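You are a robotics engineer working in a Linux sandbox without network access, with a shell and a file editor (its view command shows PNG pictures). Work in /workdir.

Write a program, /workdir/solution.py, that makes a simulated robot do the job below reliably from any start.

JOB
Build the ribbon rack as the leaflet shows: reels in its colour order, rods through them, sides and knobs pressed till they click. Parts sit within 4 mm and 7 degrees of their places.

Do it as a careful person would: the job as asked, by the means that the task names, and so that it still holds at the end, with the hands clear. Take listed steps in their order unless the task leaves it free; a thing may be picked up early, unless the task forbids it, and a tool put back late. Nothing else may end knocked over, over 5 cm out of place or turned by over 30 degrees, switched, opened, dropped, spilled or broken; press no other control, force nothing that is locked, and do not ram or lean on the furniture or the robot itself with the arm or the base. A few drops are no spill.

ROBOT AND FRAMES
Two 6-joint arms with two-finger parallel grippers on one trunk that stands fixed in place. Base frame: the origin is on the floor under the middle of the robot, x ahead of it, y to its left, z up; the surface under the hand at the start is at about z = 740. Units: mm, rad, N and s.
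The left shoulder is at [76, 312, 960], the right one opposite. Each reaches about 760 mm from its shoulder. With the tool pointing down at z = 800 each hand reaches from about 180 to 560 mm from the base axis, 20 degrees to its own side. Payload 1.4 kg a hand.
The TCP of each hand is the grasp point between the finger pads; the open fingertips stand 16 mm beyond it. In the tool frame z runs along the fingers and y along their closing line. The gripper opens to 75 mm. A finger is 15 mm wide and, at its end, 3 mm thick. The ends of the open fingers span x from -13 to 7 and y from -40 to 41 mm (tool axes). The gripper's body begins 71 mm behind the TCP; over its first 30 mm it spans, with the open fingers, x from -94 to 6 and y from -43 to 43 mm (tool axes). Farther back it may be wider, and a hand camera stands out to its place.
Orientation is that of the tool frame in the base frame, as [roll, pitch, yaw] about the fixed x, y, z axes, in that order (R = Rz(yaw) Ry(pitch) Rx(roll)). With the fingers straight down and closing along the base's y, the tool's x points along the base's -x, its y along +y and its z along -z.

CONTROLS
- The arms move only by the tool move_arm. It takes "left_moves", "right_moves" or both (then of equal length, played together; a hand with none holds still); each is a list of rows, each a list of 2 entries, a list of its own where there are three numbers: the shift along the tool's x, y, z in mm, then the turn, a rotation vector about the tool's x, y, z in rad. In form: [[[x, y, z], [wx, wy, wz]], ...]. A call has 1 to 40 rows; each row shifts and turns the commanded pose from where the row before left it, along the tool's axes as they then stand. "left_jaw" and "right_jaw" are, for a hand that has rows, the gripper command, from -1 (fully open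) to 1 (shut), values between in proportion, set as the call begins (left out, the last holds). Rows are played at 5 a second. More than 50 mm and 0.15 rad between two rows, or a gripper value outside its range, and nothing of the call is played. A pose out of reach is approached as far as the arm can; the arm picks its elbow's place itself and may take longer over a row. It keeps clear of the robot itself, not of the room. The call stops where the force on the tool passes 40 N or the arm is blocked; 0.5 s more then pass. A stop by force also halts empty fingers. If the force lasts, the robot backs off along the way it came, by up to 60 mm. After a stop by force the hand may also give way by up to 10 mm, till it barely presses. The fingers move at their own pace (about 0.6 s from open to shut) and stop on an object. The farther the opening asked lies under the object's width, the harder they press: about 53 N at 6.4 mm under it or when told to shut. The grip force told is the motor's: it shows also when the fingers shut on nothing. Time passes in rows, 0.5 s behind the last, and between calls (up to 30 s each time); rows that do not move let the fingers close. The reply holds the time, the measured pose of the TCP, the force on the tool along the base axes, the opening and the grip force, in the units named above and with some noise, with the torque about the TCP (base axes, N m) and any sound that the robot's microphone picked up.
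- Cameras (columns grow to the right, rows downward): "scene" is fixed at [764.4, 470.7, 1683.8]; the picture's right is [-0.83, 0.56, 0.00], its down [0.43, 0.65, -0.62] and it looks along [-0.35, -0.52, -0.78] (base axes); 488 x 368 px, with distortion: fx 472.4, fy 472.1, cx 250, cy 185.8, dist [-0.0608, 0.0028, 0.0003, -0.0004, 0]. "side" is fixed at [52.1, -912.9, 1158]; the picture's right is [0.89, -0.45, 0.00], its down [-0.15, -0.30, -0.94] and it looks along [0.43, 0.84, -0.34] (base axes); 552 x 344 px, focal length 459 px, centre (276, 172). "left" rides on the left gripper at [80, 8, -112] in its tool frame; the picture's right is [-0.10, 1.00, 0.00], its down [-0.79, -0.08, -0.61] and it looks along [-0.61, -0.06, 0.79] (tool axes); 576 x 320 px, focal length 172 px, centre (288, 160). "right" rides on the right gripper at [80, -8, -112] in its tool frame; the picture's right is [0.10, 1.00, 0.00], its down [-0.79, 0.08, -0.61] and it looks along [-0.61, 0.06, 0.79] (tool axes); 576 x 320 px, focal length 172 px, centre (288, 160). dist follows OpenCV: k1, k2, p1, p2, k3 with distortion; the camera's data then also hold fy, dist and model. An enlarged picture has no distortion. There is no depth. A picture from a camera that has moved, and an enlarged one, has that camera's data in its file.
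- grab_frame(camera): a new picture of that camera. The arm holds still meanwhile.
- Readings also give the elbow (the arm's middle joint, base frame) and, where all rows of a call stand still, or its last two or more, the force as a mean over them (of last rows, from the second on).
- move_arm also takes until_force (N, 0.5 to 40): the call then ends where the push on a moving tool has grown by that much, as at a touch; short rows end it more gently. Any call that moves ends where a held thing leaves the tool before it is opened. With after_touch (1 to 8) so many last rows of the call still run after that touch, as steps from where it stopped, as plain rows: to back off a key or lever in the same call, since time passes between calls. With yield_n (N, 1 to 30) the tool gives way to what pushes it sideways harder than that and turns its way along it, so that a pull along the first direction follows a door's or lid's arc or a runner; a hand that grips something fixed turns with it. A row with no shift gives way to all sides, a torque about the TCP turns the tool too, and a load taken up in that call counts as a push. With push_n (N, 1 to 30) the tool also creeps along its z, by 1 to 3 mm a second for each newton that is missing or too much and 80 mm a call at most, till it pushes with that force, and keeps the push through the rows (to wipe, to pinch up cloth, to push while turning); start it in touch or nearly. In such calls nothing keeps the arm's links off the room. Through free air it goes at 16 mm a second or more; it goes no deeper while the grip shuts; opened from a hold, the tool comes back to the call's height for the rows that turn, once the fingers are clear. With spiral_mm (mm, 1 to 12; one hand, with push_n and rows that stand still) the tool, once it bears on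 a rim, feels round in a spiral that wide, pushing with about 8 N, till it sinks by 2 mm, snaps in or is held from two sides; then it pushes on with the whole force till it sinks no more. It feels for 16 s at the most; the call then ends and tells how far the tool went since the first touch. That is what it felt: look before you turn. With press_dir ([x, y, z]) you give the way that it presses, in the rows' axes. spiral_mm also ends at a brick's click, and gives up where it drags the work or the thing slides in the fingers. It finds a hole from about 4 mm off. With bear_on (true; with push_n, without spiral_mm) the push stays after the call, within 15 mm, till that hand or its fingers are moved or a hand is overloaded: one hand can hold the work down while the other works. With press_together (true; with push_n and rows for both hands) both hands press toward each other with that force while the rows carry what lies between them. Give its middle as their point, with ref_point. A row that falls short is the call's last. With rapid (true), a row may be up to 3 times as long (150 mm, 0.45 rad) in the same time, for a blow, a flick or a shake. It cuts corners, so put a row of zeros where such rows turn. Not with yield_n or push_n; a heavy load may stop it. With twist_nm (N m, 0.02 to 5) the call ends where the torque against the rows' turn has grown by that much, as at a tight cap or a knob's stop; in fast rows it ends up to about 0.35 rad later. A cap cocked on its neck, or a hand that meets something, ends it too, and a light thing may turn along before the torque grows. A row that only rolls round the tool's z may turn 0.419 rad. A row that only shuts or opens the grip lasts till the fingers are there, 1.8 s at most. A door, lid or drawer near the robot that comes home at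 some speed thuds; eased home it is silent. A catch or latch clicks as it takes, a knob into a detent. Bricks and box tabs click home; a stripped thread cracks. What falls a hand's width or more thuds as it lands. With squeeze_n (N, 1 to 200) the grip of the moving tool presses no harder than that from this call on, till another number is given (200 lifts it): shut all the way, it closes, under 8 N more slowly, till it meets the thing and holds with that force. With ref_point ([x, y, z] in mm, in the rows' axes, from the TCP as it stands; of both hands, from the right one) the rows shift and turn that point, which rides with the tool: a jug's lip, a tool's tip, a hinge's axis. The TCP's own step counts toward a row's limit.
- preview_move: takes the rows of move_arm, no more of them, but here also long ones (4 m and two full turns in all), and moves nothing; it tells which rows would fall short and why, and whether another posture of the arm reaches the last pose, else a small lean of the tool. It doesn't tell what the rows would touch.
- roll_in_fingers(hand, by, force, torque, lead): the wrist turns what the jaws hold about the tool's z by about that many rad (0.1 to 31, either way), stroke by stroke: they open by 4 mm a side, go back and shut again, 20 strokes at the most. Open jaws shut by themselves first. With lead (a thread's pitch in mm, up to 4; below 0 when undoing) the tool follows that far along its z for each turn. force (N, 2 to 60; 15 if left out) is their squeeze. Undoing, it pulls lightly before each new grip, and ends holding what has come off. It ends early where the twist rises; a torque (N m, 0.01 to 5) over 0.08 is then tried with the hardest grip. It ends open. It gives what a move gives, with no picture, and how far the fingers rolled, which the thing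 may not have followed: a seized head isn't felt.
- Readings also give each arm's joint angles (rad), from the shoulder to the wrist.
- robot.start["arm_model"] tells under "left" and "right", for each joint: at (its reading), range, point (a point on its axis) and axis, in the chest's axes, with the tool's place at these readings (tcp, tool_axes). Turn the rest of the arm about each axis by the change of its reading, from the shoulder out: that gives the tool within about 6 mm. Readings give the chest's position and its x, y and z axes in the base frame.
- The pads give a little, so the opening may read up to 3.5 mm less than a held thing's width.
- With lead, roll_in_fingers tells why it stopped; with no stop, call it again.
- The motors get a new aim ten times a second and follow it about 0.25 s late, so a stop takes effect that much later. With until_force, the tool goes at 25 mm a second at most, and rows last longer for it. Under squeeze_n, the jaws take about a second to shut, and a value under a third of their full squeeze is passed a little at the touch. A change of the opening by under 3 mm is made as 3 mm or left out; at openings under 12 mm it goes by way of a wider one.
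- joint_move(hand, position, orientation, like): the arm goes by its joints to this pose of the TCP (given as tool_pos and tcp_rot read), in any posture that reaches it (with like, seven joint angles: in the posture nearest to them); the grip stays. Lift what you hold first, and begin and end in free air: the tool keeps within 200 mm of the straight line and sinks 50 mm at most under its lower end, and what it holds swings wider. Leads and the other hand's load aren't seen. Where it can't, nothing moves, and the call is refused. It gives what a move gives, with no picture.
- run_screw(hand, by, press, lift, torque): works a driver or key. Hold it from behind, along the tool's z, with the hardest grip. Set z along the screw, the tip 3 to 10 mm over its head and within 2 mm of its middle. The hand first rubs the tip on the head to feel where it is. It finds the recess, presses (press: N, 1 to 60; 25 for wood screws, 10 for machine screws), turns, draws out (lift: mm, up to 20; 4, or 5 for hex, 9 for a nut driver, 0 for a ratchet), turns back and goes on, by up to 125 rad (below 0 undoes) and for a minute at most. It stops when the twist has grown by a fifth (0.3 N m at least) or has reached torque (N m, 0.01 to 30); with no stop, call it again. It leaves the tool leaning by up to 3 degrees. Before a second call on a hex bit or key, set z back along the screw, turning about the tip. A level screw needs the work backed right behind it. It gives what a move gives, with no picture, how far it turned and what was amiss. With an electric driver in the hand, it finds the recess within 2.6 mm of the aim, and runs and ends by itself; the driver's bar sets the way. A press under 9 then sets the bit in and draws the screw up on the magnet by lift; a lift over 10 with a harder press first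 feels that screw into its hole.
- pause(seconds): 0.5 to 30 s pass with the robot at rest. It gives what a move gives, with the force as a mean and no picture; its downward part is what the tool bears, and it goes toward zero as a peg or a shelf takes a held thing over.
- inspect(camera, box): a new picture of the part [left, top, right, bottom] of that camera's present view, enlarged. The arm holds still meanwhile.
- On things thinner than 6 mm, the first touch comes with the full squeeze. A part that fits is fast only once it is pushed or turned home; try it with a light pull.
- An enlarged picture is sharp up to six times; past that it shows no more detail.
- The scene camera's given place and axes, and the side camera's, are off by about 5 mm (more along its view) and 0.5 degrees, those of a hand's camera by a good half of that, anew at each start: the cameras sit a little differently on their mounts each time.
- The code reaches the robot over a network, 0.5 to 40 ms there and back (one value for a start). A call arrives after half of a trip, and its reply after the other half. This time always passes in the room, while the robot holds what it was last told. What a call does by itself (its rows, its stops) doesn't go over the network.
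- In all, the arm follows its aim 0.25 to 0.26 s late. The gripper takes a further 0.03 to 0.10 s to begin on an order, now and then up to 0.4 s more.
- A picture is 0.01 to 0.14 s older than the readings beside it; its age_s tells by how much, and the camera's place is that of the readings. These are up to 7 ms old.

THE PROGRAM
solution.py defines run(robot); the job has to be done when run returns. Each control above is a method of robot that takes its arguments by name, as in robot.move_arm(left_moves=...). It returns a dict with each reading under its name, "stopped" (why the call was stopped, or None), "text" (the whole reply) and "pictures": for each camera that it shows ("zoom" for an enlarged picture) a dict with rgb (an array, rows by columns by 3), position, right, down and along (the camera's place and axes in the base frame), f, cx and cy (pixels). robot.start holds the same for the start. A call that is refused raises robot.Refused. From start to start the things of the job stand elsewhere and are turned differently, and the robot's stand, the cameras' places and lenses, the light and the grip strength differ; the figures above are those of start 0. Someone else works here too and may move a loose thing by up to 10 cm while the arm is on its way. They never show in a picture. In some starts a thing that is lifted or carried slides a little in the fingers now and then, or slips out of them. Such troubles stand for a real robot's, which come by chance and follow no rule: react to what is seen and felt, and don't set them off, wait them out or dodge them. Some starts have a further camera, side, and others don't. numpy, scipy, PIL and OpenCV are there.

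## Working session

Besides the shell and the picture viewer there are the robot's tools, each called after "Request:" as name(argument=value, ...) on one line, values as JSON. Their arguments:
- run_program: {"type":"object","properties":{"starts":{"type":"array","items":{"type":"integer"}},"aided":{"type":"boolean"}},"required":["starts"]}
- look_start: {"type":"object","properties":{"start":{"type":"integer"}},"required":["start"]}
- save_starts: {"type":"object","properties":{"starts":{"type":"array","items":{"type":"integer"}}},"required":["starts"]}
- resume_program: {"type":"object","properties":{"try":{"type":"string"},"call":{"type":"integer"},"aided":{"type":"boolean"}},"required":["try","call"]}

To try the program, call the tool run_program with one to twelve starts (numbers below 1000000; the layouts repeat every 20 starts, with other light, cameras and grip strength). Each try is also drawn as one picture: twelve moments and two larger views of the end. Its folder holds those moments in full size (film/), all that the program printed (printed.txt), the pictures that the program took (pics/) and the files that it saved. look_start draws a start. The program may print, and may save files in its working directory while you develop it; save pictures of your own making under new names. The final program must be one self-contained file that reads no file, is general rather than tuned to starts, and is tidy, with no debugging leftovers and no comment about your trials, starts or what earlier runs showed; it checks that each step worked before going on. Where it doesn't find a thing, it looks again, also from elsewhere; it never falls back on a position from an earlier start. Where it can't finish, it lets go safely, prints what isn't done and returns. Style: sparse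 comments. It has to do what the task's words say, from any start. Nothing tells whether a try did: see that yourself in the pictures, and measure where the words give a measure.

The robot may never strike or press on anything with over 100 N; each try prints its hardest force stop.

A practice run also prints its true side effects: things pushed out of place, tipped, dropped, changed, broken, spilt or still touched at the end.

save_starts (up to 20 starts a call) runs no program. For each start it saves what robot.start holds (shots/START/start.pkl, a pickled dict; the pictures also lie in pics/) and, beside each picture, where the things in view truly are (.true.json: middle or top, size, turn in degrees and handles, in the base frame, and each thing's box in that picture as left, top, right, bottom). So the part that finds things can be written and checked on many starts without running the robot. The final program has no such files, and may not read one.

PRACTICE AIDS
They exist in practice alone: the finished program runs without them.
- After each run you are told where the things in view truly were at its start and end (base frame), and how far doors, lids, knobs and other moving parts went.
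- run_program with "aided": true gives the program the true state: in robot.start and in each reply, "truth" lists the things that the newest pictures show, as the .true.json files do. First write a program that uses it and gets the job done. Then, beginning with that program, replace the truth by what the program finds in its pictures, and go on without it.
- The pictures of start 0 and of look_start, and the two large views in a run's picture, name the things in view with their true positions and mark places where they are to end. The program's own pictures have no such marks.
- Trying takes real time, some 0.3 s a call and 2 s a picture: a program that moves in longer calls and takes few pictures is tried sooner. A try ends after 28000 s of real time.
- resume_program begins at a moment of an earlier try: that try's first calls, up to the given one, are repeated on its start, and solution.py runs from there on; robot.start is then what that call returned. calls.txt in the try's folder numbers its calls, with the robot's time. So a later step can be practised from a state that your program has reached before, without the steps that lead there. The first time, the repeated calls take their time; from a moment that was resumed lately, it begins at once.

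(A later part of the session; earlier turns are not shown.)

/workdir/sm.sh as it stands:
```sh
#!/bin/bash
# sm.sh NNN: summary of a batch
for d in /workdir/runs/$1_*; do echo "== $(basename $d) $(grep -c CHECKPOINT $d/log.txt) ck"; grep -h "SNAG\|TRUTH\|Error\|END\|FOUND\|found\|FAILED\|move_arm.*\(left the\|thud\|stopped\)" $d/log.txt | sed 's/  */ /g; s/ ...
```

Request:
run_program(starts=[49,53,59,62,64,66,55,67,51,54,58,57], aided=true)

```text
start 49: the program ran to its end; ended at 1080 s after 607 calls; force stops 0; side effects: none; picture: runs/029_start49/film.png
truly, at the start (base frame, mm): rod middle [383.0, 115.0, 769.0], turned -90.0 degrees; rod middle [383.0, -495.0, 769.0], turned -90.0 degrees; red ribbon reel middle [463.0, -355.0, 777.0], turned 180.0 degrees; orange ribbon reel middle [303.0, -25.0, 777.0], turned 180.0 degrees; yellow ribbon reel middle [463.0, 45.0, 777.0], turned 180.0 degrees; green ribbon reel middle [303.0, -425.0, 777.0], turned 180.0 degrees; teal ribbon reel middle [463.0, -25.0, 777.0], turned 180.0 degrees; blue ribbon reel middle [463.0, -425.0, 777.0], turned 180.0 degrees; purple ribbon reel middle [303.0, -355.0, 777.0], turned 180.0 degrees; pink ribbon reel middle [303.0, 45.0, 777.0], turned 180.0 degrees; top rail middle [493.0, -190.0, 764.0], turned -90.0 degrees; rack side middle [383.0, 185.0, 798.0], turned -90.0 degrees; rod knob middle [383.0, 10.0, 761.0], turned 0.0 degrees; rack side middle [383.0, -565.0, 798.0], turned -90.0 degrees; rod knob middle [383.0, -390.0, 761.0], turned 0.0 degrees; rack base middle [344.0, -190.0, 763.0], turned -90.0 degrees
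truly, at the end (base frame, mm): rod middle [394.0, -191.0, 794.0], turned 180.0 degrees; rod middle [304.0, -190.0, 794.0], turned -180.0 degrees; red ribbon reel middle [304.0, -151.0, 796.0], turned 0.0 degrees; orange ribbon reel middle [303.0, -177.0, 796.0], turned -180.0 degrees; yellow ribbon reel middle [303.0, -206.0, 796.0], turned 0.0 degrees; green ribbon reel middle [304.0, -231.0, 796.0], turned 0.0 degrees; teal ribbon reel middle [393.0, -153.0, 796.0], turned 0.0 degrees; blue ribbon reel middle [394.0, -178.0, 796.0], turned 0.0 degrees; purple ribbon reel middle [393.0, -205.0, 796.0], turned 0.0 degrees; pink ribbon reel middle [393.0, -232.0, 796.0], turned 0.0 degrees; top rail middle [349.0, -192.0, 846.0], turned -90.0 degrees; rack side middle [349.0, -130.0, 803.0], turned -90.0 degrees; rod knob middle [394.0, -270.0, 794.0], turned 0.0 degrees; rack side middle [349.0, -252.0, 803.0], turned -90.0 degrees; rod knob middle [304.0, -269.0, 794.0], turned -180.0 degrees; rack base middle [345.0, -191.0, 763.0], turned -90.0 degrees
The rack is built.

start 53: the program ran to its end; ended at 1114 s after 629 calls; force stops 0; side effects: none; picture: runs/029_start53/film.png
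truly, at the start (base frame, mm): rod middle [433.0, 165.0, 769.0], turned -90.0 degrees; rod middle [433.0, -445.0, 769.0], turned -90.0 degrees; red ribbon reel middle [513.0, -305.0, 777.0], turned 180.0 degrees; orange ribbon reel middle [353.0, 25.0, 777.0], turned 180.0 degrees; yellow ribbon reel middle [513.0, 95.0, 777.0], turned 180.0 degrees; green ribbon reel middle [353.0, -375.0, 777.0], turned 180.0 degrees; teal ribbon reel middle [513.0, 25.0, 777.0], turned 180.0 degrees; blue ribbon reel middle [513.0, -375.0, 777.0], turned 180.0 degrees; purple ribbon reel middle [353.0, -305.0, 777.0], turned 180.0 degrees; pink ribbon reel middle [353.0, 95.0, 777.0], turned 180.0 degrees; top rail middle [537.0, -188.0, 764.0], turned 111.0 degrees; rack side middle [433.0, 235.0, 798.0], turned -90.0 degrees; rod knob middle [433.0, 60.0, 761.0], turned 0.0 degrees; rack side middle [433.0, -515.0, 798.0], turned -90.0 degrees; rod knob middle [433.0, -340.0, 761.0], turned 0.0 degrees; rack base middle [394.0, -140.0, 763.0], turned -90.0 degrees
truly, at the end (base frame, mm): rod middle [444.0, -140.0, 794.0], turned 180.0 degrees; rod middle [355.0, -140.0, 794.0], turned 180.0 degrees; red ribbon reel middle [354.0, -102.0, 796.0], turned 0.0 degrees; orange ribbon reel middle [353.0, -127.0, 795.0], turned -180.0 degrees; yellow ribbon reel middle [353.0, -156.0, 796.0], turned 0.0 degrees; green ribbon reel middle [353.0, -182.0, 795.0], turned 180.0 degrees; teal ribbon reel middle [444.0, -100.0, 796.0], turned 0.0 degrees; blue ribbon reel middle [444.0, -128.0, 796.0], turned 0.0 degrees; purple ribbon reel middle [443.0, -153.0, 796.0], turned -180.0 degrees; pink ribbon reel middle [443.0, -181.0, 796.0], turned 0.0 degrees; top rail middle [399.0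, -141.0, 846.0], turned 90.0 degrees; rack side middle [399.0, -80.0, 803.0], turned -90.0 degrees; rod knob middle [443.0, -219.0, 794.0], turned 179.0 degrees; rack side middle [399.0, -202.0, 803.0], turned -90.0 degrees; rod knob middle [355.0, -219.0, 794.0], turned 0.0 degrees; rack base middle [395.0, -141.0, 763.0], turned -90.0 degrees
The rack is built.

start 59: the program ran to its end; ended at 1394 s after 720 calls; force stops 0; side effects: none; picture: runs/029_start59/film.png
truly, at the start (base frame, mm): rod middle [483.0, 215.0, 769.0], turned -90.0 degrees; rod middle [483.0, -395.0, 769.0], turned -90.0 degrees; red ribbon reel middle [563.0, -255.0, 777.0], turned 180.0 degrees; orange ribbon reel middle [403.0, 75.0, 777.0], turned 180.0 degrees; yellow ribbon reel middle [563.0, 145.0, 777.0], turned 180.0 degrees; green ribbon reel middle [403.0, -325.0, 777.0], turned 180.0 degrees; teal ribbon reel middle [563.0, 75.0, 777.0], turned 180.0 degrees; blue ribbon reel middle [563.0, -325.0, 777.0], turned 180.0 degrees; purple ribbon reel middle [403.0, -255.0, 777.0], turned 180.0 degrees; pink ribbon reel middle [403.0, 145.0, 777.0], turned 180.0 degrees; top rail middle [593.0, -90.0, 764.0], turned -90.0 degrees; rack side middle [483.0, 285.0, 798.0], turned -90.0 degrees; rod knob middle [483.0, 110.0, 761.0], turned 0.0 degrees; rack side middle [483.0, -465.0, 798.0], turned -90.0 degrees; rod knob middle [483.0, -290.0, 761.0], turned 0.0 degrees; rack base middle [444.0, -90.0, 763.0], turned -90.0 degrees
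truly, at the end (base frame, mm): rod middle [495.0, -91.0, 794.0], turned 180.0 degrees; rod middle [405.0, -91.0, 794.0], turned 180.0 degrees; red ribbon reel middle [405.0, -52.0, 796.0], turned -2.0 degrees; orange ribbon reel middle [405.0, -80.0, 796.0], turned -179.0 degrees; yellow ribbon reel middle [404.0, -107.0, 796.0], turned 0.0 degrees; green ribbon reel middle [405.0, -133.0, 796.0], turned 0.0 degrees; teal ribbon reel middle [494.0, -52.0, 796.0], turned -1.0 degrees; blue ribbon reel middle [495.0, -79.0, 796.0], turned 0.0 degrees; purple ribbon reel middle [495.0, -105.0, 796.0], turned 0.0 degrees; pink ribbon reel middle [495.0, -132.0, 796.0], turned 0.0 degrees; top rail middle [359.0, -435.0, 756.0], turned -90.0 degrees; rack side middle [450.0, -32.0, 803.0], turned -90.0 degrees; rod knob middle [508.0, -198.0, 760.0], turned 105.0 degrees; rack side middle [450.0, -154.0, 803.0], turned -90.0 degrees; rod knob middle [405.0, -170.0, 794.0], turned 0.0 degrees; rack base middle [446.0, -93.0, 763.0], turned -90.0 degrees
Gave up: there is no way to take the left knob.
Not in the rack: left knob, rail.

start 62: the program ran to its end; ended at 1167 s after 670 calls; force stops 0; side effects: none; picture: runs/029_start62/film.png
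truly, at the start (base frame, mm): rod middle [383.0, 115.0, 769.0], turned -90.0 degrees; rod middle [383.0, -495.0, 769.0], turned -90.0 degrees; red ribbon reel middle [463.0, -355.0, 777.0], turned 180.0 degrees; orange ribbon reel middle [303.0, -25.0, 777.0], turned 180.0 degrees; yellow ribbon reel middle [463.0, 45.0, 777.0], turned 180.0 degrees; green ribbon reel middle [303.0, -425.0, 777.0], turned 180.0 degrees; teal ribbon reel middle [463.0, -25.0, 777.0], turned 180.0 degrees; blue ribbon reel middle [463.0, -425.0, 777.0], turned 180.0 degrees; purple ribbon reel middle [303.0, -355.0, 777.0], turned 180.0 degrees; pink ribbon reel middle [303.0, 45.0, 777.0], turned 180.0 degrees; top rail middle [493.0, -190.0, 764.0], turned -90.0 degrees; rack side middle [383.0, 185.0, 798.0], turned -90.0 degrees; rod knob middle [383.0, 10.0, 761.0], turned 0.0 degrees; rack side middle [383.0, -565.0, 798.0], turned -90.0 degrees; rod knob middle [383.0, -390.0, 761.0], turned 0.0 degrees; rack base middle [344.0, -190.0, 763.0], turned -90.0 degrees
truly, at the end (base frame, mm): rod middle [394.0, -190.0, 794.0], turned -180.0 degrees; rod middle [304.0, -190.0, 794.0], turned -180.0 degrees; red ribbon reel middle [304.0, -153.0, 796.0], turned -179.0 degrees; orange ribbon reel middle [303.0, -179.0, 796.0], turned 178.0 degrees; yellow ribbon reel middle [303.0, -205.0, 796.0], turned 179.0 degrees; green ribbon reel middle [303.0, -232.0, 796.0], turned 0.0 degrees; teal ribbon reel middle [393.0, -153.0, 796.0], turned -180.0 degrees; blue ribbon reel middle [393.0, -179.0, 796.0], turned 180.0 degrees; purple ribbon reel middle [393.0, -205.0, 796.0], turned -180.0 degrees; pink ribbon reel middle [393.0, -231.0, 796.0], turned -180.0 degrees; top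 rail middle [349.0, -192.0, 846.0], turned -90.0 degrees; rack side middle [348.0, -131.0, 803.0], turned -90.0 degrees; rod knob middle [394.0, -270.0, 794.0], turned 0.0 degrees; rack side middle [348.0, -253.0, 803.0], turned -90.0 degrees; rod knob middle [304.0, -269.0, 794.0], turned 180.0 degrees; rack base middle [345.0, -192.0, 763.0], turned -90.0 degrees
The rack is built.

start 64: the program ran to its end; ended at 1137 s after 632 calls; force stops 0; side effects: none; picture: runs/029_start64/film.png
truly, at the start (base frame, mm): rod middle [483.0, 215.0, 769.0], turned -90.0 degrees; rod middle [483.0, -395.0, 769.0], turned -90.0 degrees; red ribbon reel middle [563.0, -255.0, 777.0], turned 180.0 degrees; orange ribbon reel middle [403.0, 75.0, 777.0], turned 180.0 degrees; yellow ribbon reel middle [563.0, 145.0, 777.0], turned 180.0 degrees; green ribbon reel middle [403.0, -325.0, 777.0], turned 180.0 degrees; teal ribbon reel middle [563.0, 75.0, 777.0], turned 180.0 degrees; blue ribbon reel middle [563.0, -325.0, 777.0], turned 180.0 degrees; purple ribbon reel middle [403.0, -255.0, 777.0], turned 180.0 degrees; pink ribbon reel middle [403.0, 145.0, 777.0], turned 180.0 degrees; top rail middle [601.0, -143.0, 763.0], turned 80.0 degrees; rack side middle [483.0, 285.0, 798.0], turned -90.0 degrees; rod knob middle [483.0, 110.0, 761.0], turned 0.0 degrees; rack side middle [483.0, -465.0, 798.0], turned -90.0 degrees; rod knob middle [483.0, -290.0, 761.0], turned 0.0 degrees; rack base middle [444.0, -90.0, 763.0], turned -90.0 degrees
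truly, at the end (base frame, mm): rod middle [495.0, -90.0, 794.0], turned -180.0 degrees; rod middle [405.0, -90.0, 794.0], turned 180.0 degrees; red ribbon reel middle [404.0, -52.0, 796.0], turned 0.0 degrees; orange ribbon reel middle [405.0, -79.0, 796.0], turned 0.0 degrees; yellow ribbon reel middle [404.0, -106.0, 796.0], turned 0.0 degrees; green ribbon reel middle [404.0, -132.0, 796.0], turned 0.0 degrees; teal ribbon reel middle [494.0, -51.0, 796.0], turned 0.0 degrees; blue ribbon reel middle [494.0, -78.0, 795.0], turned -3.0 degrees; purple ribbon reel middle [494.0, -104.0, 795.0], turned 178.0 degrees; pink ribbon reel middle [494.0, -131.0, 796.0], turned 0.0 degrees; top rail middle [450.0, -92.0, 846.0], turned 90.0 degrees; rack side middle [449.0, -31.0, 803.0], turned -90.0 degrees; rod knob middle [495.0, -170.0, 794.0], turned 0.0 degrees; rack side middle [449.0, -153.0, 803.0], turned -90.0 degrees; rod knob middle [404.0, -169.0, 794.0], turned 0.0 degrees; rack base middle [446.0, -92.0, 763.0], turned -90.0 degrees
The rack is built.

start 66: the program ran to its end; ended at 1206 s after 696 calls; force stops 0; side effects: none; picture: runs/029_start66/film.png
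truly, at the start (base frame, mm): rod middle [483.0, 215.0, 769.0], turned -90.0 degrees; rod middle [483.0, -395.0, 769.0], turned -90.0 degrees; red ribbon reel middle [563.0, -255.0, 777.0], turned 180.0 degrees; orange ribbon reel middle [403.0, 75.0, 777.0], turned 180.0 degrees; yellow ribbon reel middle [563.0, 145.0, 777.0], turned 180.0 degrees; green ribbon reel middle [403.0, -325.0, 777.0], turned 180.0 degrees; teal ribbon reel middle [563.0, 75.0, 777.0], turned 180.0 degrees; blue ribbon reel middle [563.0, -325.0, 777.0], turned 180.0 degrees; purple ribbon reel middle [403.0, -255.0, 777.0], turned 180.0 degrees; pink ribbon reel middle [403.0, 145.0, 777.0], turned 180.0 degrees; top rail middle [313.0, -249.0, 746.0], turned -83.0 degrees; rack side middle [483.0, 285.0, 798.0], turned -90.0 degrees; rod knob middle [483.0, 110.0, 761.0], turned 0.0 degrees; rack side middle [483.0, -465.0, 798.0], turned -90.0 degrees; rod knob middle [483.0, -290.0, 761.0], turned 0.0 degrees; rack base middle [444.0, -90.0, 763.0], turned -90.0 degrees
truly, at the end (base frame, mm): rod middle [496.0, -91.0, 794.0], turned 180.0 degrees; rod middle [406.0, -91.0, 794.0], turned -180.0 degrees; red ribbon reel middle [405.0, -53.0, 796.0], turned -2.0 degrees; orange ribbon reel middle [405.0, -80.0, 796.0], turned -1.0 degrees; yellow ribbon reel middle [404.0, -107.0, 796.0], turned 0.0 degrees; green ribbon reel middle [405.0, -133.0, 796.0], turned -180.0 degrees; teal ribbon reel middle [494.0, -52.0, 796.0], turned 0.0 degrees; blue ribbon reel middle [494.0, -79.0, 796.0], turned -2.0 degrees; purple ribbon reel middle [495.0, -105.0, 796.0], turned 0.0 degrees; pink ribbon reel middle [496.0, -133.0, 795.0], turned 180.0 degrees; top rail middle [451.0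, -92.0, 846.0], turned 90.0 degrees; rack side middle [450.0, -32.0, 803.0], turned -90.0 degrees; rod knob middle [496.0, -171.0, 794.0], turned 0.0 degrees; rack side middle [450.0, -154.0, 803.0], turned -90.0 degrees; rod knob middle [406.0, -170.0, 794.0], turned 0.0 degrees; rack base middle [447.0, -93.0, 763.0], turned -90.0 degrees
The rack is built.

start 55: the program ran to its end; ended at 1281 s after 748 calls; force stops 0; side effects: none; picture: runs/029_start55/film.png
truly, at the start (base frame, mm): rod middle [483.0, 165.0, 769.0], turned -90.0 degrees; rod middle [483.0, -445.0, 769.0], turned -90.0 degrees; red ribbon reel middle [563.0, -305.0, 777.0], turned 180.0 degrees; orange ribbon reel middle [403.0, 25.0, 777.0], turned 180.0 degrees; yellow ribbon reel middle [563.0, 95.0, 777.0], turned 180.0 degrees; green ribbon reel middle [403.0, -375.0, 777.0], turned 180.0 degrees; teal ribbon reel middle [563.0, 25.0, 777.0], turned 180.0 degrees; blue ribbon reel middle [563.0, -375.0, 777.0], turned 180.0 degrees; purple ribbon reel middle [403.0, -305.0, 777.0], turned 180.0 degrees; pink ribbon reel middle [403.0, 95.0, 777.0], turned 180.0 degrees; top rail middle [593.0, -140.0, 764.0], turned -90.0 degrees; rack side middle [483.0, 235.0, 798.0], turned -90.0 degrees; rod knob middle [483.0, 60.0, 761.0], turned 0.0 degrees; rack side middle [483.0, -515.0, 798.0], turned -90.0 degrees; rod knob middle [483.0, -340.0, 761.0], turned 0.0 degrees; rack base middle [444.0, -140.0, 763.0], turned -90.0 degrees
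truly, at the end (base frame, mm): rod middle [494.0, -140.0, 794.0], turned 180.0 degrees; rod middle [404.0, -139.0, 794.0], turned -180.0 degrees; red ribbon reel middle [405.0, -101.0, 796.0], turned 0.0 degrees; orange ribbon reel middle [404.0, -129.0, 796.0], turned 0.0 degrees; yellow ribbon reel middle [404.0, -153.0, 796.0], turned 0.0 degrees; green ribbon reel middle [405.0, -181.0, 795.0], turned 0.0 degrees; teal ribbon reel middle [494.0, -100.0, 796.0], turned 179.0 degrees; blue ribbon reel middle [494.0, -128.0, 796.0], turned 0.0 degrees; purple ribbon reel middle [493.0, -154.0, 796.0], turned 0.0 degrees; pink ribbon reel middle [494.0, -180.0, 796.0], turned 0.0 degrees; top rail middle [449.0, -142.0, 846.0], turned 90.0 degrees; rack side middle [449.0, -80.0, 803.0], turned -90.0 degrees; rod knob middle [494.0, -219.0, 794.0], turned 0.0 degrees; rack side middle [449.0, -202.0, 803.0], turned -90.0 degrees; rod knob middle [404.0, -218.0, 794.0], turned 0.0 degrees; rack base middle [445.0, -141.0, 763.0], turned -90.0 degrees
The rack is built.

start 67: the program ran to its end; ended at 1166 s after 660 calls; force stops 0; side effects: none; picture: runs/029_start67/film.png
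truly, at the start (base frame, mm): rod middle [383.0, 215.0, 769.0], turned -90.0 degrees; rod middle [383.0, -395.0, 769.0], turned -90.0 degrees; red ribbon reel middle [463.0, -255.0, 777.0], turned 180.0 degrees; orange ribbon reel middle [303.0, 75.0, 777.0], turned 180.0 degrees; yellow ribbon reel middle [463.0, 145.0, 777.0], turned 180.0 degrees; green ribbon reel middle [303.0, -325.0, 777.0], turned 180.0 degrees; teal ribbon reel middle [463.0, 75.0, 777.0], turned 180.0 degrees; blue ribbon reel middle [463.0, -325.0, 777.0], turned 180.0 degrees; purple ribbon reel middle [303.0, -255.0, 777.0], turned 180.0 degrees; pink ribbon reel middle [303.0, 145.0, 777.0], turned 180.0 degrees; top rail middle [493.0, -90.0, 764.0], turned -90.0 degrees; rack side middle [383.0, 285.0, 798.0], turned -90.0 degrees; rod knob middle [383.0, 110.0, 761.0], turned 0.0 degrees; rack side middle [383.0, -465.0, 798.0], turned -90.0 degrees; rod knob middle [383.0, -290.0, 761.0], turned 0.0 degrees; rack base middle [344.0, -90.0, 763.0], turned -90.0 degrees
truly, at the end (base frame, mm): rod middle [394.0, -89.0, 794.0], turned 180.0 degrees; rod middle [304.0, -88.0, 794.0], turned -180.0 degrees; red ribbon reel middle [304.0, -52.0, 795.0], turned 180.0 degrees; orange ribbon reel middle [304.0, -77.0, 796.0], turned 180.0 degrees; yellow ribbon reel middle [304.0, -105.0, 795.0], turned 0.0 degrees; green ribbon reel middle [303.0, -131.0, 796.0], turned 0.0 degrees; teal ribbon reel middle [394.0, -50.0, 796.0], turned -180.0 degrees; blue ribbon reel middle [393.0, -78.0, 796.0], turned 180.0 degrees; purple ribbon reel middle [393.0, -103.0, 796.0], turned 0.0 degrees; pink ribbon reel middle [394.0, -130.0, 795.0], turned 0.0 degrees; top rail middle [348.0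, -90.0, 846.0], turned 90.0 degrees; rack side middle [348.0, -29.0, 803.0], turned -90.0 degrees; rod knob middle [394.0, -168.0, 794.0], turned 0.0 degrees; rack side middle [348.0, -151.0, 803.0], turned -90.0 degrees; rod knob middle [304.0, -168.0, 794.0], turned 0.0 degrees; rack base middle [345.0, -90.0, 763.0], turned -90.0 degrees
The rack is built.

start 51: the program ran to its end; ended at 1436 s after 802 calls; force stops 0; side effects: none; picture: runs/029_start51/film.png
truly, at the start (base frame, mm): rod middle [383.0, 165.0, 769.0], turned -90.0 degrees; rod middle [383.0, -445.0, 769.0], turned -90.0 degrees; red ribbon reel middle [463.0, -305.0, 777.0], turned 180.0 degrees; orange ribbon reel middle [303.0, 25.0, 777.0], turned 180.0 degrees; yellow ribbon reel middle [463.0, 95.0, 777.0], turned 180.0 degrees; green ribbon reel middle [303.0, -375.0, 777.0], turned 180.0 degrees; teal ribbon reel middle [463.0, 25.0, 777.0], turned 180.0 degrees; blue ribbon reel middle [463.0, -375.0, 777.0], turned 180.0 degrees; purple ribbon reel middle [303.0, -305.0, 777.0], turned 180.0 degrees; pink ribbon reel middle [303.0, 95.0, 777.0], turned 180.0 degrees; top rail middle [493.0, -140.0, 764.0], turned -90.0 degrees; rack side middle [383.0, 235.0, 798.0], turned -90.0 degrees; rod knob middle [383.0, 60.0, 761.0], turned 0.0 degrees; rack side middle [383.0, -515.0, 798.0], turned -90.0 degrees; rod knob middle [383.0, -340.0, 761.0], turned 0.0 degrees; rack base middle [344.0, -140.0, 763.0], turned -90.0 degrees
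truly, at the end (base frame, mm): rod middle [394.0, -139.0, 794.0], turned -180.0 degrees; rod middle [304.0, -138.0, 794.0], turned 180.0 degrees; red ribbon reel middle [303.0, -100.0, 795.0], turned 178.0 degrees; orange ribbon reel middle [304.0, -126.0, 796.0], turned 178.0 degrees; yellow ribbon reel middle [303.0, -154.0, 796.0], turned -180.0 degrees; green ribbon reel middle [303.0, -178.0, 795.0], turned 180.0 degrees; teal ribbon reel middle [393.0, -101.0, 796.0], turned 180.0 degrees; blue ribbon reel middle [393.0, -127.0, 796.0], turned 180.0 degrees; purple ribbon reel middle [394.0, -154.0, 796.0], turned 180.0 degrees; pink ribbon reel middle [393.0, -181.0, 795.0], turned 180.0 degrees; top rail middle [348.0, -140.0, 846.0], turned 90.0 degrees; rack side middle [349.0, -79.0, 803.0], turned -90.0 degrees; rod knob middle [394.0, -218.0, 794.0], turned 0.0 degrees; rack side middle [348.0, -201.0, 803.0], turned -90.0 degrees; rod knob middle [304.0, -217.0, 794.0], turned 0.0 degrees; rack base middle [345.0, -140.0, 763.0], turned -90.0 degrees
The rack is built.

start 54: the program ran to its end; ended at 1051 s after 595 calls; force stops 0; side effects: none; picture: runs/029_start54/film.png
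truly, at the start (base frame, mm): rod middle [383.0, 115.0, 769.0], turned -90.0 degrees; rod middle [383.0, -495.0, 769.0], turned -90.0 degrees; red ribbon reel middle [463.0, -355.0, 777.0], turned 180.0 degrees; orange ribbon reel middle [303.0, -25.0, 777.0], turned 180.0 degrees; yellow ribbon reel middle [463.0, 45.0, 777.0], turned 180.0 degrees; green ribbon reel middle [303.0, -425.0, 777.0], turned 180.0 degrees; teal ribbon reel middle [463.0, -25.0, 777.0], turned 180.0 degrees; blue ribbon reel middle [463.0, -425.0, 777.0], turned 180.0 degrees; purple ribbon reel middle [303.0, -355.0, 777.0], turned 180.0 degrees; pink ribbon reel middle [303.0, 45.0, 777.0], turned 180.0 degrees; top rail middle [480.0, -213.0, 764.0], turned -88.0 degrees; rack side middle [383.0, 185.0, 798.0], turned -90.0 degrees; rod knob middle [383.0, 10.0, 761.0], turned 0.0 degrees; rack side middle [383.0, -565.0, 798.0], turned -90.0 degrees; rod knob middle [383.0, -390.0, 761.0], turned 0.0 degrees; rack base middle [344.0, -190.0, 763.0], turned -90.0 degrees
truly, at the end (base frame, mm): rod middle [394.0, -190.0, 794.0], turned 180.0 degrees; rod middle [304.0, -189.0, 794.0], turned 180.0 degrees; red ribbon reel middle [304.0, -152.0, 796.0], turned 180.0 degrees; orange ribbon reel middle [304.0, -178.0, 796.0], turned 0.0 degrees; yellow ribbon reel middle [303.0, -205.0, 795.0], turned 179.0 degrees; green ribbon reel middle [304.0, -231.0, 796.0], turned 180.0 degrees; teal ribbon reel middle [393.0, -151.0, 795.0], turned 180.0 degrees; blue ribbon reel middle [394.0, -177.0, 795.0], turned 180.0 degrees; purple ribbon reel middle [394.0, -203.0, 796.0], turned 0.0 degrees; pink ribbon reel middle [393.0, -231.0, 796.0], turned 0.0 degrees; top rail middle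 [349.0, -192.0, 846.0], turned 90.0 degrees; rack side middle [349.0, -130.0, 803.0], turned -90.0 degrees; rod knob middle [394.0, -269.0, 794.0], turned 0.0 degrees; rack side middle [349.0, -252.0, 803.0], turned -90.0 degrees; rod knob middle [304.0, -269.0, 794.0], turned 180.0 degrees; rack base middle [345.0, -191.0, 763.0], turned -90.0 degrees
The rack is built.

start 58: the program ran to its end; ended at 1120 s after 574 calls; force stops 0; side effects: none; picture: runs/029_start58/film.png
truly, at the start (base frame, mm): rod middle [433.0, 265.0, 769.0], turned -90.0 degrees; rod middle [433.0, -345.0, 769.0], turned -90.0 degrees; red ribbon reel middle [513.0, -205.0, 777.0], turned 180.0 degrees; orange ribbon reel middle [353.0, 125.0, 777.0], turned 180.0 degrees; yellow ribbon reel middle [513.0, 195.0, 777.0], turned 180.0 degrees; green ribbon reel middle [353.0, -275.0, 777.0], turned 180.0 degrees; teal ribbon reel middle [513.0, 125.0, 777.0], turned 180.0 degrees; blue ribbon reel middle [513.0, -275.0, 777.0], turned 180.0 degrees; purple ribbon reel middle [353.0, -205.0, 777.0], turned 180.0 degrees; pink ribbon reel middle [353.0, 195.0, 777.0], turned 180.0 degrees; top rail middle [520.0, -75.0, 761.0], turned 101.0 degrees; rack side middle [433.0, 335.0, 798.0], turned -90.0 degrees; rod knob middle [433.0, 160.0, 761.0], turned 0.0 degrees; rack side middle [433.0, -415.0, 798.0], turned -90.0 degrees; rod knob middle [433.0, -240.0, 761.0], turned 0.0 degrees; pink tray middle [558.0, -595.0, 751.0], turned 0.0 degrees
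truly, at the end (base frame, mm): rod middle [443.0, -40.0, 794.0], turned -179.0 degrees; rod middle [450.0, 53.0, 758.0], turned -101.0 degrees; red ribbon reel middle [354.0, -3.0, 796.0], turned 0.0 degrees; orange ribbon reel middle [353.0, -29.0, 796.0], turned -179.0 degrees; yellow ribbon reel middle [354.0, -56.0, 796.0], turned -180.0 degrees; green ribbon reel middle [354.0, -83.0, 796.0], turned 0.0 degrees; teal ribbon reel middle [442.0, -2.0, 796.0], turned 0.0 degrees; blue ribbon reel middle [443.0, -29.0, 796.0], turned -179.0 degrees; purple ribbon reel middle [443.0, -56.0, 796.0], turned -180.0 degrees; pink ribbon reel middle [444.0, -81.0, 796.0], turned -179.0 degrees; top rail middle [307.0, -386.0, 756.0], turned -90.0 degrees; rack side middle [398.0, 18.0, 803.0], turned -90.0 degrees; rod knob middle [433.0, 160.0, 761.0], turned 0.0 degrees; rack side middle [399.0, -104.0, 803.0], turned -89.0 degrees; rod knob middle [433.0, -240.0, 761.0], turned 0.0 degrees; pink tray middle [558.0, -595.0, 751.0], turned 0.0 degrees
Gave up: there is no way to take the right rod.
Not in the rack: right rod, right knob, left knob, rail.

start 57: the program ran to its end; ended at 1293 s after 771 calls; force stops 0; side effects: none; picture: runs/029_start57/film.png
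truly, at the start (base frame, mm): rod middle [533.0, 165.0, 769.0], turned -90.0 degrees; rod middle [533.0, -445.0, 769.0], turned -90.0 degrees; red ribbon reel middle [613.0, -305.0, 777.0], turned 180.0 degrees; orange ribbon reel middle [453.0, 25.0, 777.0], turned 180.0 degrees; yellow ribbon reel middle [613.0, 95.0, 777.0], turned 180.0 degrees; green ribbon reel middle [453.0, -375.0, 777.0], turned 180.0 degrees; teal ribbon reel middle [613.0, 25.0, 777.0], turned 180.0 degrees; blue ribbon reel middle [613.0, -375.0, 777.0], turned 180.0 degrees; purple ribbon reel middle [453.0, -305.0, 777.0], turned 180.0 degrees; pink ribbon reel middle [453.0, 95.0, 777.0], turned 180.0 degrees; top rail middle [643.0, -140.0, 764.0], turned -90.0 degrees; rack side middle [533.0, 235.0, 798.0], turned -90.0 degrees; rod knob middle [533.0, 60.0, 761.0], turned 0.0 degrees; rack side middle [533.0, -515.0, 798.0], turned -90.0 degrees; rod knob middle [533.0, -340.0, 761.0], turned 0.0 degrees; rack base middle [494.0, -140.0, 763.0], turned -90.0 degrees
truly, at the end (base frame, mm): rod middle [533.0, 166.0, 769.0], turned -90.0 degrees; rod middle [533.0, -444.0, 769.0], turned -90.0 degrees; red ribbon reel middle [456.0, -96.0, 796.0], turned -179.0 degrees; orange ribbon reel middle [455.0, -124.0, 796.0], turned -1.0 degrees; yellow ribbon reel middle [463.0, -260.0, 760.0], turned 61.0 degrees; green ribbon reel middle [430.0, -218.0, 778.0], turned -52.0 degrees; teal ribbon reel middle [547.0, -96.0, 796.0], turned 180.0 degrees; blue ribbon reel middle [545.0, -122.0, 795.0], turned 0.0 degrees; purple ribbon reel middle [546.0, -148.0, 796.0], turned 0.0 degrees; pink ribbon reel middle [546.0, -175.0, 796.0], turned -179.0 degrees; top rail middle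 [416.0, -488.0, 756.0], turned -91.0 degrees; rack side middle [501.0, -75.0, 803.0], turned -90.0 degrees; rod knob middle [533.0, 61.0, 761.0], turned 0.0 degrees; rack side middle [410.0, 119.0, 798.0], turned 0.0 degrees; rod knob middle [533.0, -339.0, 761.0], turned 0.0 degrees; rack base middle [497.0, -136.0, 763.0], turned -90.0 degrees
Gave up: the right hand does not know its way.
Not in the rack: right side, left rod, right rod, right knob, left knob, rail.
```

```bash
cd /workdir && ./sm.sh 029 14 190
```

```text
== 029_start49 16 ck
END took 2620 cpu 185 {'joint_move': 3, 'move_arm': 2135, 'inspect': 151, 'grab_frame': 71} 1080.3 607 []
== 029_start51 18 ck
 SNAG the yellow reel does not go in
 SNAG the yellow reel does not go in
END took 3711 cpu 229 {'joint_move': 9, 'move_arm': 3114, 'inspect': 209, 'grab_frame': 80, 'pause': 6} 1436.0 802 ['the yellow reel does not go in', 'the yellow reel does not go in']
== 029_start53 16 ck
 TRUTH rail off by [-5.5 -48.0 0.0] at [139.5 -48.0 14.0] yaw 111.0 tilt 6
 found p9 ag 0.11 [138.2 -48.0 15.2] [-171.7 -32.1 -1.0] [1.3 0.0 -1.2]
 TRUTH rail off by [1.3 0.0 -1.2] at [139.5 -48.0 14.0] yaw 111.0 tilt 6
 TRUTH left rod off by [6.9 0.7 -0.1] at [-83.5 215.0 8.0] yaw 180.0 tilt 92
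 TRUTH left rod off by [0.9 0.2 0.6] at [-83.5 215.0 8.0] yaw 180.0 tilt 92
END took 2510 cpu 189 {'joint_move': 3, 'move_arm': 2029, 'inspect': 131, 'grab_frame': 73} 1113.9 629 []
== 029_start54 16 ck
 TRUTH rail off by [-12.5 -23.0 0.0] at [132.5 -23.0 14.0] yaw -88.0 tilt 0
 found p9 ag 0.00 [132.1 -22.9 14.7] [179.9 3.8 -1.3] [0.4 -0.1 -0.7]
 TRUTH rail off by [0.4 -0.1 -0.7] at [132.5 -23.0 14.0] yaw -88.0 tilt 0
END took 2432 cpu 194 {'joint_move': 3, 'move_arm': 1948, 'inspect': 141, 'grab_frame': 67} 1051.1 595 []
== 029_start55 19 ck
 TRUTH rail off by [6.3 2.1 -3.3] at [-87.5 -343.0 32.0] yaw -90.0 tilt 11
 TRUTH rail off by [1.7 -1.0 -2.7] at [-87.5 -347.0 15.0] yaw -90.0 tilt 10
 SNAG the right side does not find its slot
 SNAG the grip on the knob missed
 TRUTH rail off by [56.0 14.6 -0.0] at [-30.5 -331.0 6.0] yaw -80.0 tilt 0
 SNAG the rail is not where it was
 found p201 ag 0.17 [-32.3 -330.3 6.9] [179.1 15.9 -3.6] [1.8 -0.7 -0.9]
 TRUTH rail off by [1.8 -0.7 -0.9] at [-30.5 -331.0 6.0] yaw -80.0 tilt 0
END took 3051 cpu 224 {'joint_move': 17, 'move_arm': 2463, 'inspect': 163, 'grab_frame': 82, 'pause': 18} 1280.9 748 ['the right side does not find its slot', 'the grip on the knob missed', 
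== 029_start57 17 ck
 TRUTH yellow reel off by [0.5 -29.2 -9.2] at [-45.5 -42.0 36.0] yaw 59.0 tilt 0
 TRUTH yellow reel off by [6.1 -27.2 -9.2] at [-39.5 -40.0 36.0] yaw 60.0 tilt 0
 TRUTH yellow reel off by [-1.3 -23.2 -9.2] at [-46.5 -36.0 36.0] yaw 61.0 tilt 0
 SNAG the green reel does not go in
 TRUTH yellow reel off by [1.4 -29.3 -9.2] at [-43.5 -42.0 36.0] yaw 63.0 tilt 0
 TRUTH yellow reel off by [3.8 -21.8 -9.2] at [-41.5 -35.0 36.0] yaw 63.0 tilt 0
 TRUTH yellow reel off by [-1.0 -82.8 -22.2] at [-46.5 -96.0 23.0] yaw 71.0 tilt 31
 TRUTH green reel off by [-2.6 -9.0 -2.2] at [-47.5 -48.0 43.0] yaw -84.0 tilt 150
 found p115 ag 0.01 [-48.1 -49.1 43.1] [60.9 -11.8] [0.6 1.1 -0.1]
 TRUTH green reel off by [0.6 1.1 -0.1] at [-47.5 -48.0 43.0] yaw -84.0 tilt 150
 TRUTH green reel off by [-3.4 -7.5 -7.1] at [-50.5 -56.0 36.0] yaw -87.0 tilt 163
 TRUTH yellow reel off by [-2.7 -95.7 -25.2] at [-46.5 -108.0 20.0] yaw 68.0 tilt 21
 TRUTH green reel off by [-8.5 -2.5 -5.1] at [-55.5 -51.0 38.0] yaw -97.0 tilt 159
 TRUTH green reel off by [-28.5 -7.9 -8.1] at [-75.5 -56.0 35.0] yaw -72.0 tilt 167
== 029_start58 20 ck
 found p9 ag 0.41 [121.6 -35.3 11.7] [-171.6 -16.2 -42.5] None
 SNAG the left hand cannot get there
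 SNAG the left side does not find its slot
 SNAG the grip on the rod missed
 found p143 ag 0.03 [51.5 95.7 7.8] [3.9 86.0] None
 SNAG there is no way to take the right rod
 SNAG there is no way to take the right rod
 SNAG there is no way to take the right rod
 SNAG there is no way to take the right rod
 SNAG there is no way to take the right rod
 SNAG there is no way to take the right rod
END took 2670 cpu 501 {'joint_move': 29, 'move_arm': 1586, 'inspect': 179, 'grab_frame': 89, 'pause': 168} 1119.6 574 ['the left hand cannot get there', 'the left side does not find its slot
== 029_start59 21 ck
 TRUTH rail off by [6.1 0.2 -2.3] at [-86.5 -345.0 32.0] yaw -90.0 tilt 13
 TRUTH rail off by [2.5 -1.8 -1.4] at [-85.5 -346.0 32.0] yaw -90.0 tilt 14
 SNAG the grip on the knob missed
 TRUTH left knob off by [1.9 -7.2 0.5] at [46.5 -112.0 45.0] yaw -73.0 tilt 26
 SNAG the left knob does not click
 TRUTH left knob off by [0.9 -2.7 -0.5] at [45.5 -133.0 60.0] yaw -74.0 tilt 24
 SNAG the right hand cannot get there
 found p193 ag 0.68 [58.5 -108.0 10.9] [-89.0 -0.6] [2.0 -0.0 -0.9]
 SNAG there is no way to take the left knob
 SNAG there is no way to take the left knob
 SNAG there is no way to take the left knob
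 SNAG there is no way to take the left knob
 SNAG there is no way to take the left knob
END took 3832 cpu 801 {'joint_move': 27, 'move_arm': 2574, 'inspect': 141, 'grab_frame': 78, 'pause': 121} 1394.3 720 ['the grip on the knob missed', 'the left knob does not click', 'the rig
== 029_start62 17 ck
 #511 move_arm stops so far: 1|stopped in row 3 (left hand): the arm was blocked (hand on something outside); the commanded pose is now the measured one
 #526 move_arm stops so far: 2|stopped in row 3 (left hand): the arm was blocked (hand on something outside); the commanded pose is now the measured one
 #539 move_arm stops so far: 3|stopped in row 3 (left hand): the arm was blocked (hand on something outside); the commanded pose is now the measured one
 SNAG the right knob does not click
END took 3082 cpu 207 {'joint_move': 39, 'move_arm': 2515, 'inspect': 158, 'grab_frame': 73, 'pause': 11} 1166.7 670 ['the right knob does not click']
== 029_start64 17 ck
 TRUTH rail off by [8.5 -53.0 -1.0] at [153.5 -53.0 13.0] yaw 80.0 tilt 5
 found p9 ag 0.00 [152.0 -53.4 14.5] [-174.2 14.8 -1.2] [1.5 0.4 -1.5]
 TRUTH rail off by [1.5 0.4 -1.5] at [153.5 -53.0 13.0] yaw 80.0 tilt 5
 TRUTH blue reel off by [-0.2 -5.5 -16.9] at [43.5 23.0 85.0] yaw -60.0 tilt 91
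 TRUTH blue reel off by [3.0 1.3 1.5] at [45.5 24.0 87.0] yaw -42.0 tilt 91
 SNAG the right hand cannot get there
END took 2768 cpu 204 {'joint_move': 5, 'move_arm': 2241, 'inspect': 160, 'grab_frame': 78, 'pause': 3} 1136.8 632 ['the right hand cannot get there']
== 029_start66 17 ck
 TRUTH rail off by [-279.5 -159.0 -18.0] at [-134.5 -159.0 -4.0] yaw -83.0 tilt 0
 found p9 ag 0.16 [-135.6 -158.3 -4.1] [179.6 11.3 1.9] [1.1 -0.7 0.1]
 TRUTH rail off by [1.1 -0.7 0.1] at [-134.5 -159.0 -4.0] yaw -83.0 tilt 0
 TRUTH rail off by [-1.6 -1.2 -18.4] at [-89.5 -344.0 13.0] yaw -90.0 tilt 4
 TRUTH rail off by [0.9 -0.6 -3.7] at [-89.5 -347.0 6.0] yaw -91.0 tilt 1
 SNAG the grip on the knob missed
END took 3050 cpu 227 {'joint_move': 12, 'move_arm': 2454, 'inspect': 180, 'grab_frame': 89, 'pause': 7} 1205.7 696 ['the grip on the knob missed']
== 029_start67 17 ck
 SNAG the grip on the knob missed
END took 2759 cpu 240 {'joint_move': 10, 'move_arm': 2161, 'inspect': 175, 'grab_frame': 81, 'pause': 8} 1166.2 660 ['the grip on the knob missed']
```

```bash
cd /workdir && for s in 55 59 66 67; do echo "== $s"; grep -n -B12 -A1 "grip on the knob missed" runs/029_start$s/log.txt | head -16 | sed 's/  */ /g; s/\[ /[/g' | cut -c1-190; done
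```

```text
== 55
489- glide x1 miss [0.4 4.2 -2.6] [0.3 0.3 0.0]
490- #578 look l p167 ag 0.72 d0.5 b0.77 | 0.49 [-44.2 68.4 44.4] r [0.5 -0.3] slip -0.0 tip [-44.2 -79.6 43.2] err [1.3 1.2 1.1]
491- glide x1 miss [0.8 -1.6 -2.5] [-0.3 0.1 0.3]
492-CHECKPOINT right rod call 580
493-#580 t987 install right knob
494- #581 t987 pick right knob right cost 7.1 w22 z[0.0 0.7 -0.7] rest None
495- #585 look r p168 ag 0.75 d2.3 b0.87 | 0.92 [35.2 -200.1 10.8] r [-0.0 0.3]
496- glide x1 miss [1.2 -0.5 -1.4] [-0.0 -0.2 -0.3]
497- #587 look r p169 ag 0.72 d0.6 b0.92 | 0.88 [35.1 -199.2 10.8] r [-0.0 0.1]
498- glide x1 miss [2.0 -1.2 -0.2] [-0.1 -0.6 -0.1]
499- settle x3 miss [-1.6 0.4 -1.9] [0.2 0.5 -0.2]
500- jaws r 28.2
501: SNAG the grip on the knob missed
502-CHECKPOINT before recover call 592
--
618- #734 look r p207 ag 0.75 d0.7 b0.76 | 0.81 [-5.0 -0.4 112.4] r [177.6 -0.3 28.6] slip -0.1
== 59
421- glide x1 miss [-0.6 4.5 -2.4] [0.6 0.3 0.1]
422- #488 look l p144 ag 0.64 d0.5 b0.57 | 0.43 [-44.6 68.1 44.4] r [0.8 -0.1] slip -0.0 tip [-44.9 -79.9 42.5]
423- glide x1 miss [1.8 -0.4 -0.8] [-0.1 0.1 0.1]
424-CHECKPOINT right rod call 490
425-#490 t889 install right knob
426- #491 t889 pick right knob right cost 6.0 w22 z[0.0 0.7 -0.7] rest None
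427- #495 look r p145 ag 0.74 d2.3 b0.90 | 0.88 [35.2 -200.1 10.8] r [-0.0 0.3]
428- glide x1 miss [2.5 -0.0 1.1] [-0.2 -0.8 -0.2]
429- #497 look r p146 ag 0.74 d0.9 b0.92 | 0.88 [35.1 -199.2 10.8] r [-0.0 0.2]
430- glide x1 miss [2.5 -0.6 0.3] [-0.1 -1.0 0.1]
431- settle x3 miss [-2.0 -0.0 -3.3] [0.2 0.2 0.3]
432- jaws r 28.1
433: SNAG the grip on the knob missed
434-CHECKPOINT before recover call 502
--
607-#708 t1295 recover
== 66
451- glide x1 miss [1.3 4.0 -0.5] [0.6 -0.4 -0.0]
452- #518 look l p151 ag 0.63 d0.4 b0.60 | 0.42 [-44.7 68.4 44.6] r [0.6 0.3] slip -0.0 tip [-44.8 -79.6 43.1]
453- glide x1 miss [-0.0 -3.9 1.0] [-0.6 -0.3 0.2]
454-CHECKPOINT right rod call 520
455-#520 t882 install right knob
456- #521 t882 pick right knob right cost 5.9 w22 z[0.0 0.7 -0.7] rest None
457- #525 look r p152 ag 0.69 d2.1 b0.88 | 0.92 [35.1 -200.3 10.8] r [-0.0 0.2]
458- glide x1 miss [0.3 -0.2 -2.6] [0.1 0.1 0.2]
459- #527 look r p153 ag 0.68 d0.4 b0.91 | 0.84 [35.1 -199.1 10.8] r [-0.1 0.2]
460- glide x1 miss [1.8 -0.1 0.5] [0.0 -0.1 -0.1]
461- settle x3 miss [-1.7 0.5 -1.5] [0.1 0.2 0.3]
462- jaws r 28.1
463: SNAG the grip on the knob missed
464-CHECKPOINT before recover call 532
--
585- glide x1 miss [-1.4 0.8 -1.1] [-0.4 0.4 0.1]
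== 67
439- glide x1 miss [0.8 5.3 -0.4] [0.8 0.3 0.0]
440- #507 look l p149 ag 0.63 d0.2 b0.49 | 0.43 [-45.2 69.6 45.3] r [1.0 -0.2] slip 0.0 tip [-45.3 -78.4 42.7]
441- glide x1 miss [3.1 -1.8 1.1] [-0.6 -0.7 0.0]
442-CHECKPOINT right rod call 509
443-#509 t885 install right knob
444- #510 t885 pick right knob right cost 7.2 w22 z[0.0 0.7 -0.7] rest None
445- #514 look r p150 ag 0.65 d2.1 b0.87 | 0.88 [35.2 -200.3 10.8] r [-0.0 0.4]
446- glide x1 miss [0.8 0.0 0.1] [0.1 0.0 -0.1]
447- #516 look r p151 ag 0.65 d0.4 b0.92 | 0.86 [35.1 -199.3 10.7] r [-0.1 0.1]
448- glide x1 miss [1.3 -0.8 0.3] [0.1 -0.0 -0.1]
449- settle x2 miss [0.4 -0.2 0.4] [0.0 0.3 -0.3]
450- jaws r 28.1
451: SNAG the grip on the knob missed
452-CHECKPOINT before recover call 520
--
555- glide x1 miss [0.1 0.1 -0.7] [0.0 0.5 0.2]
```

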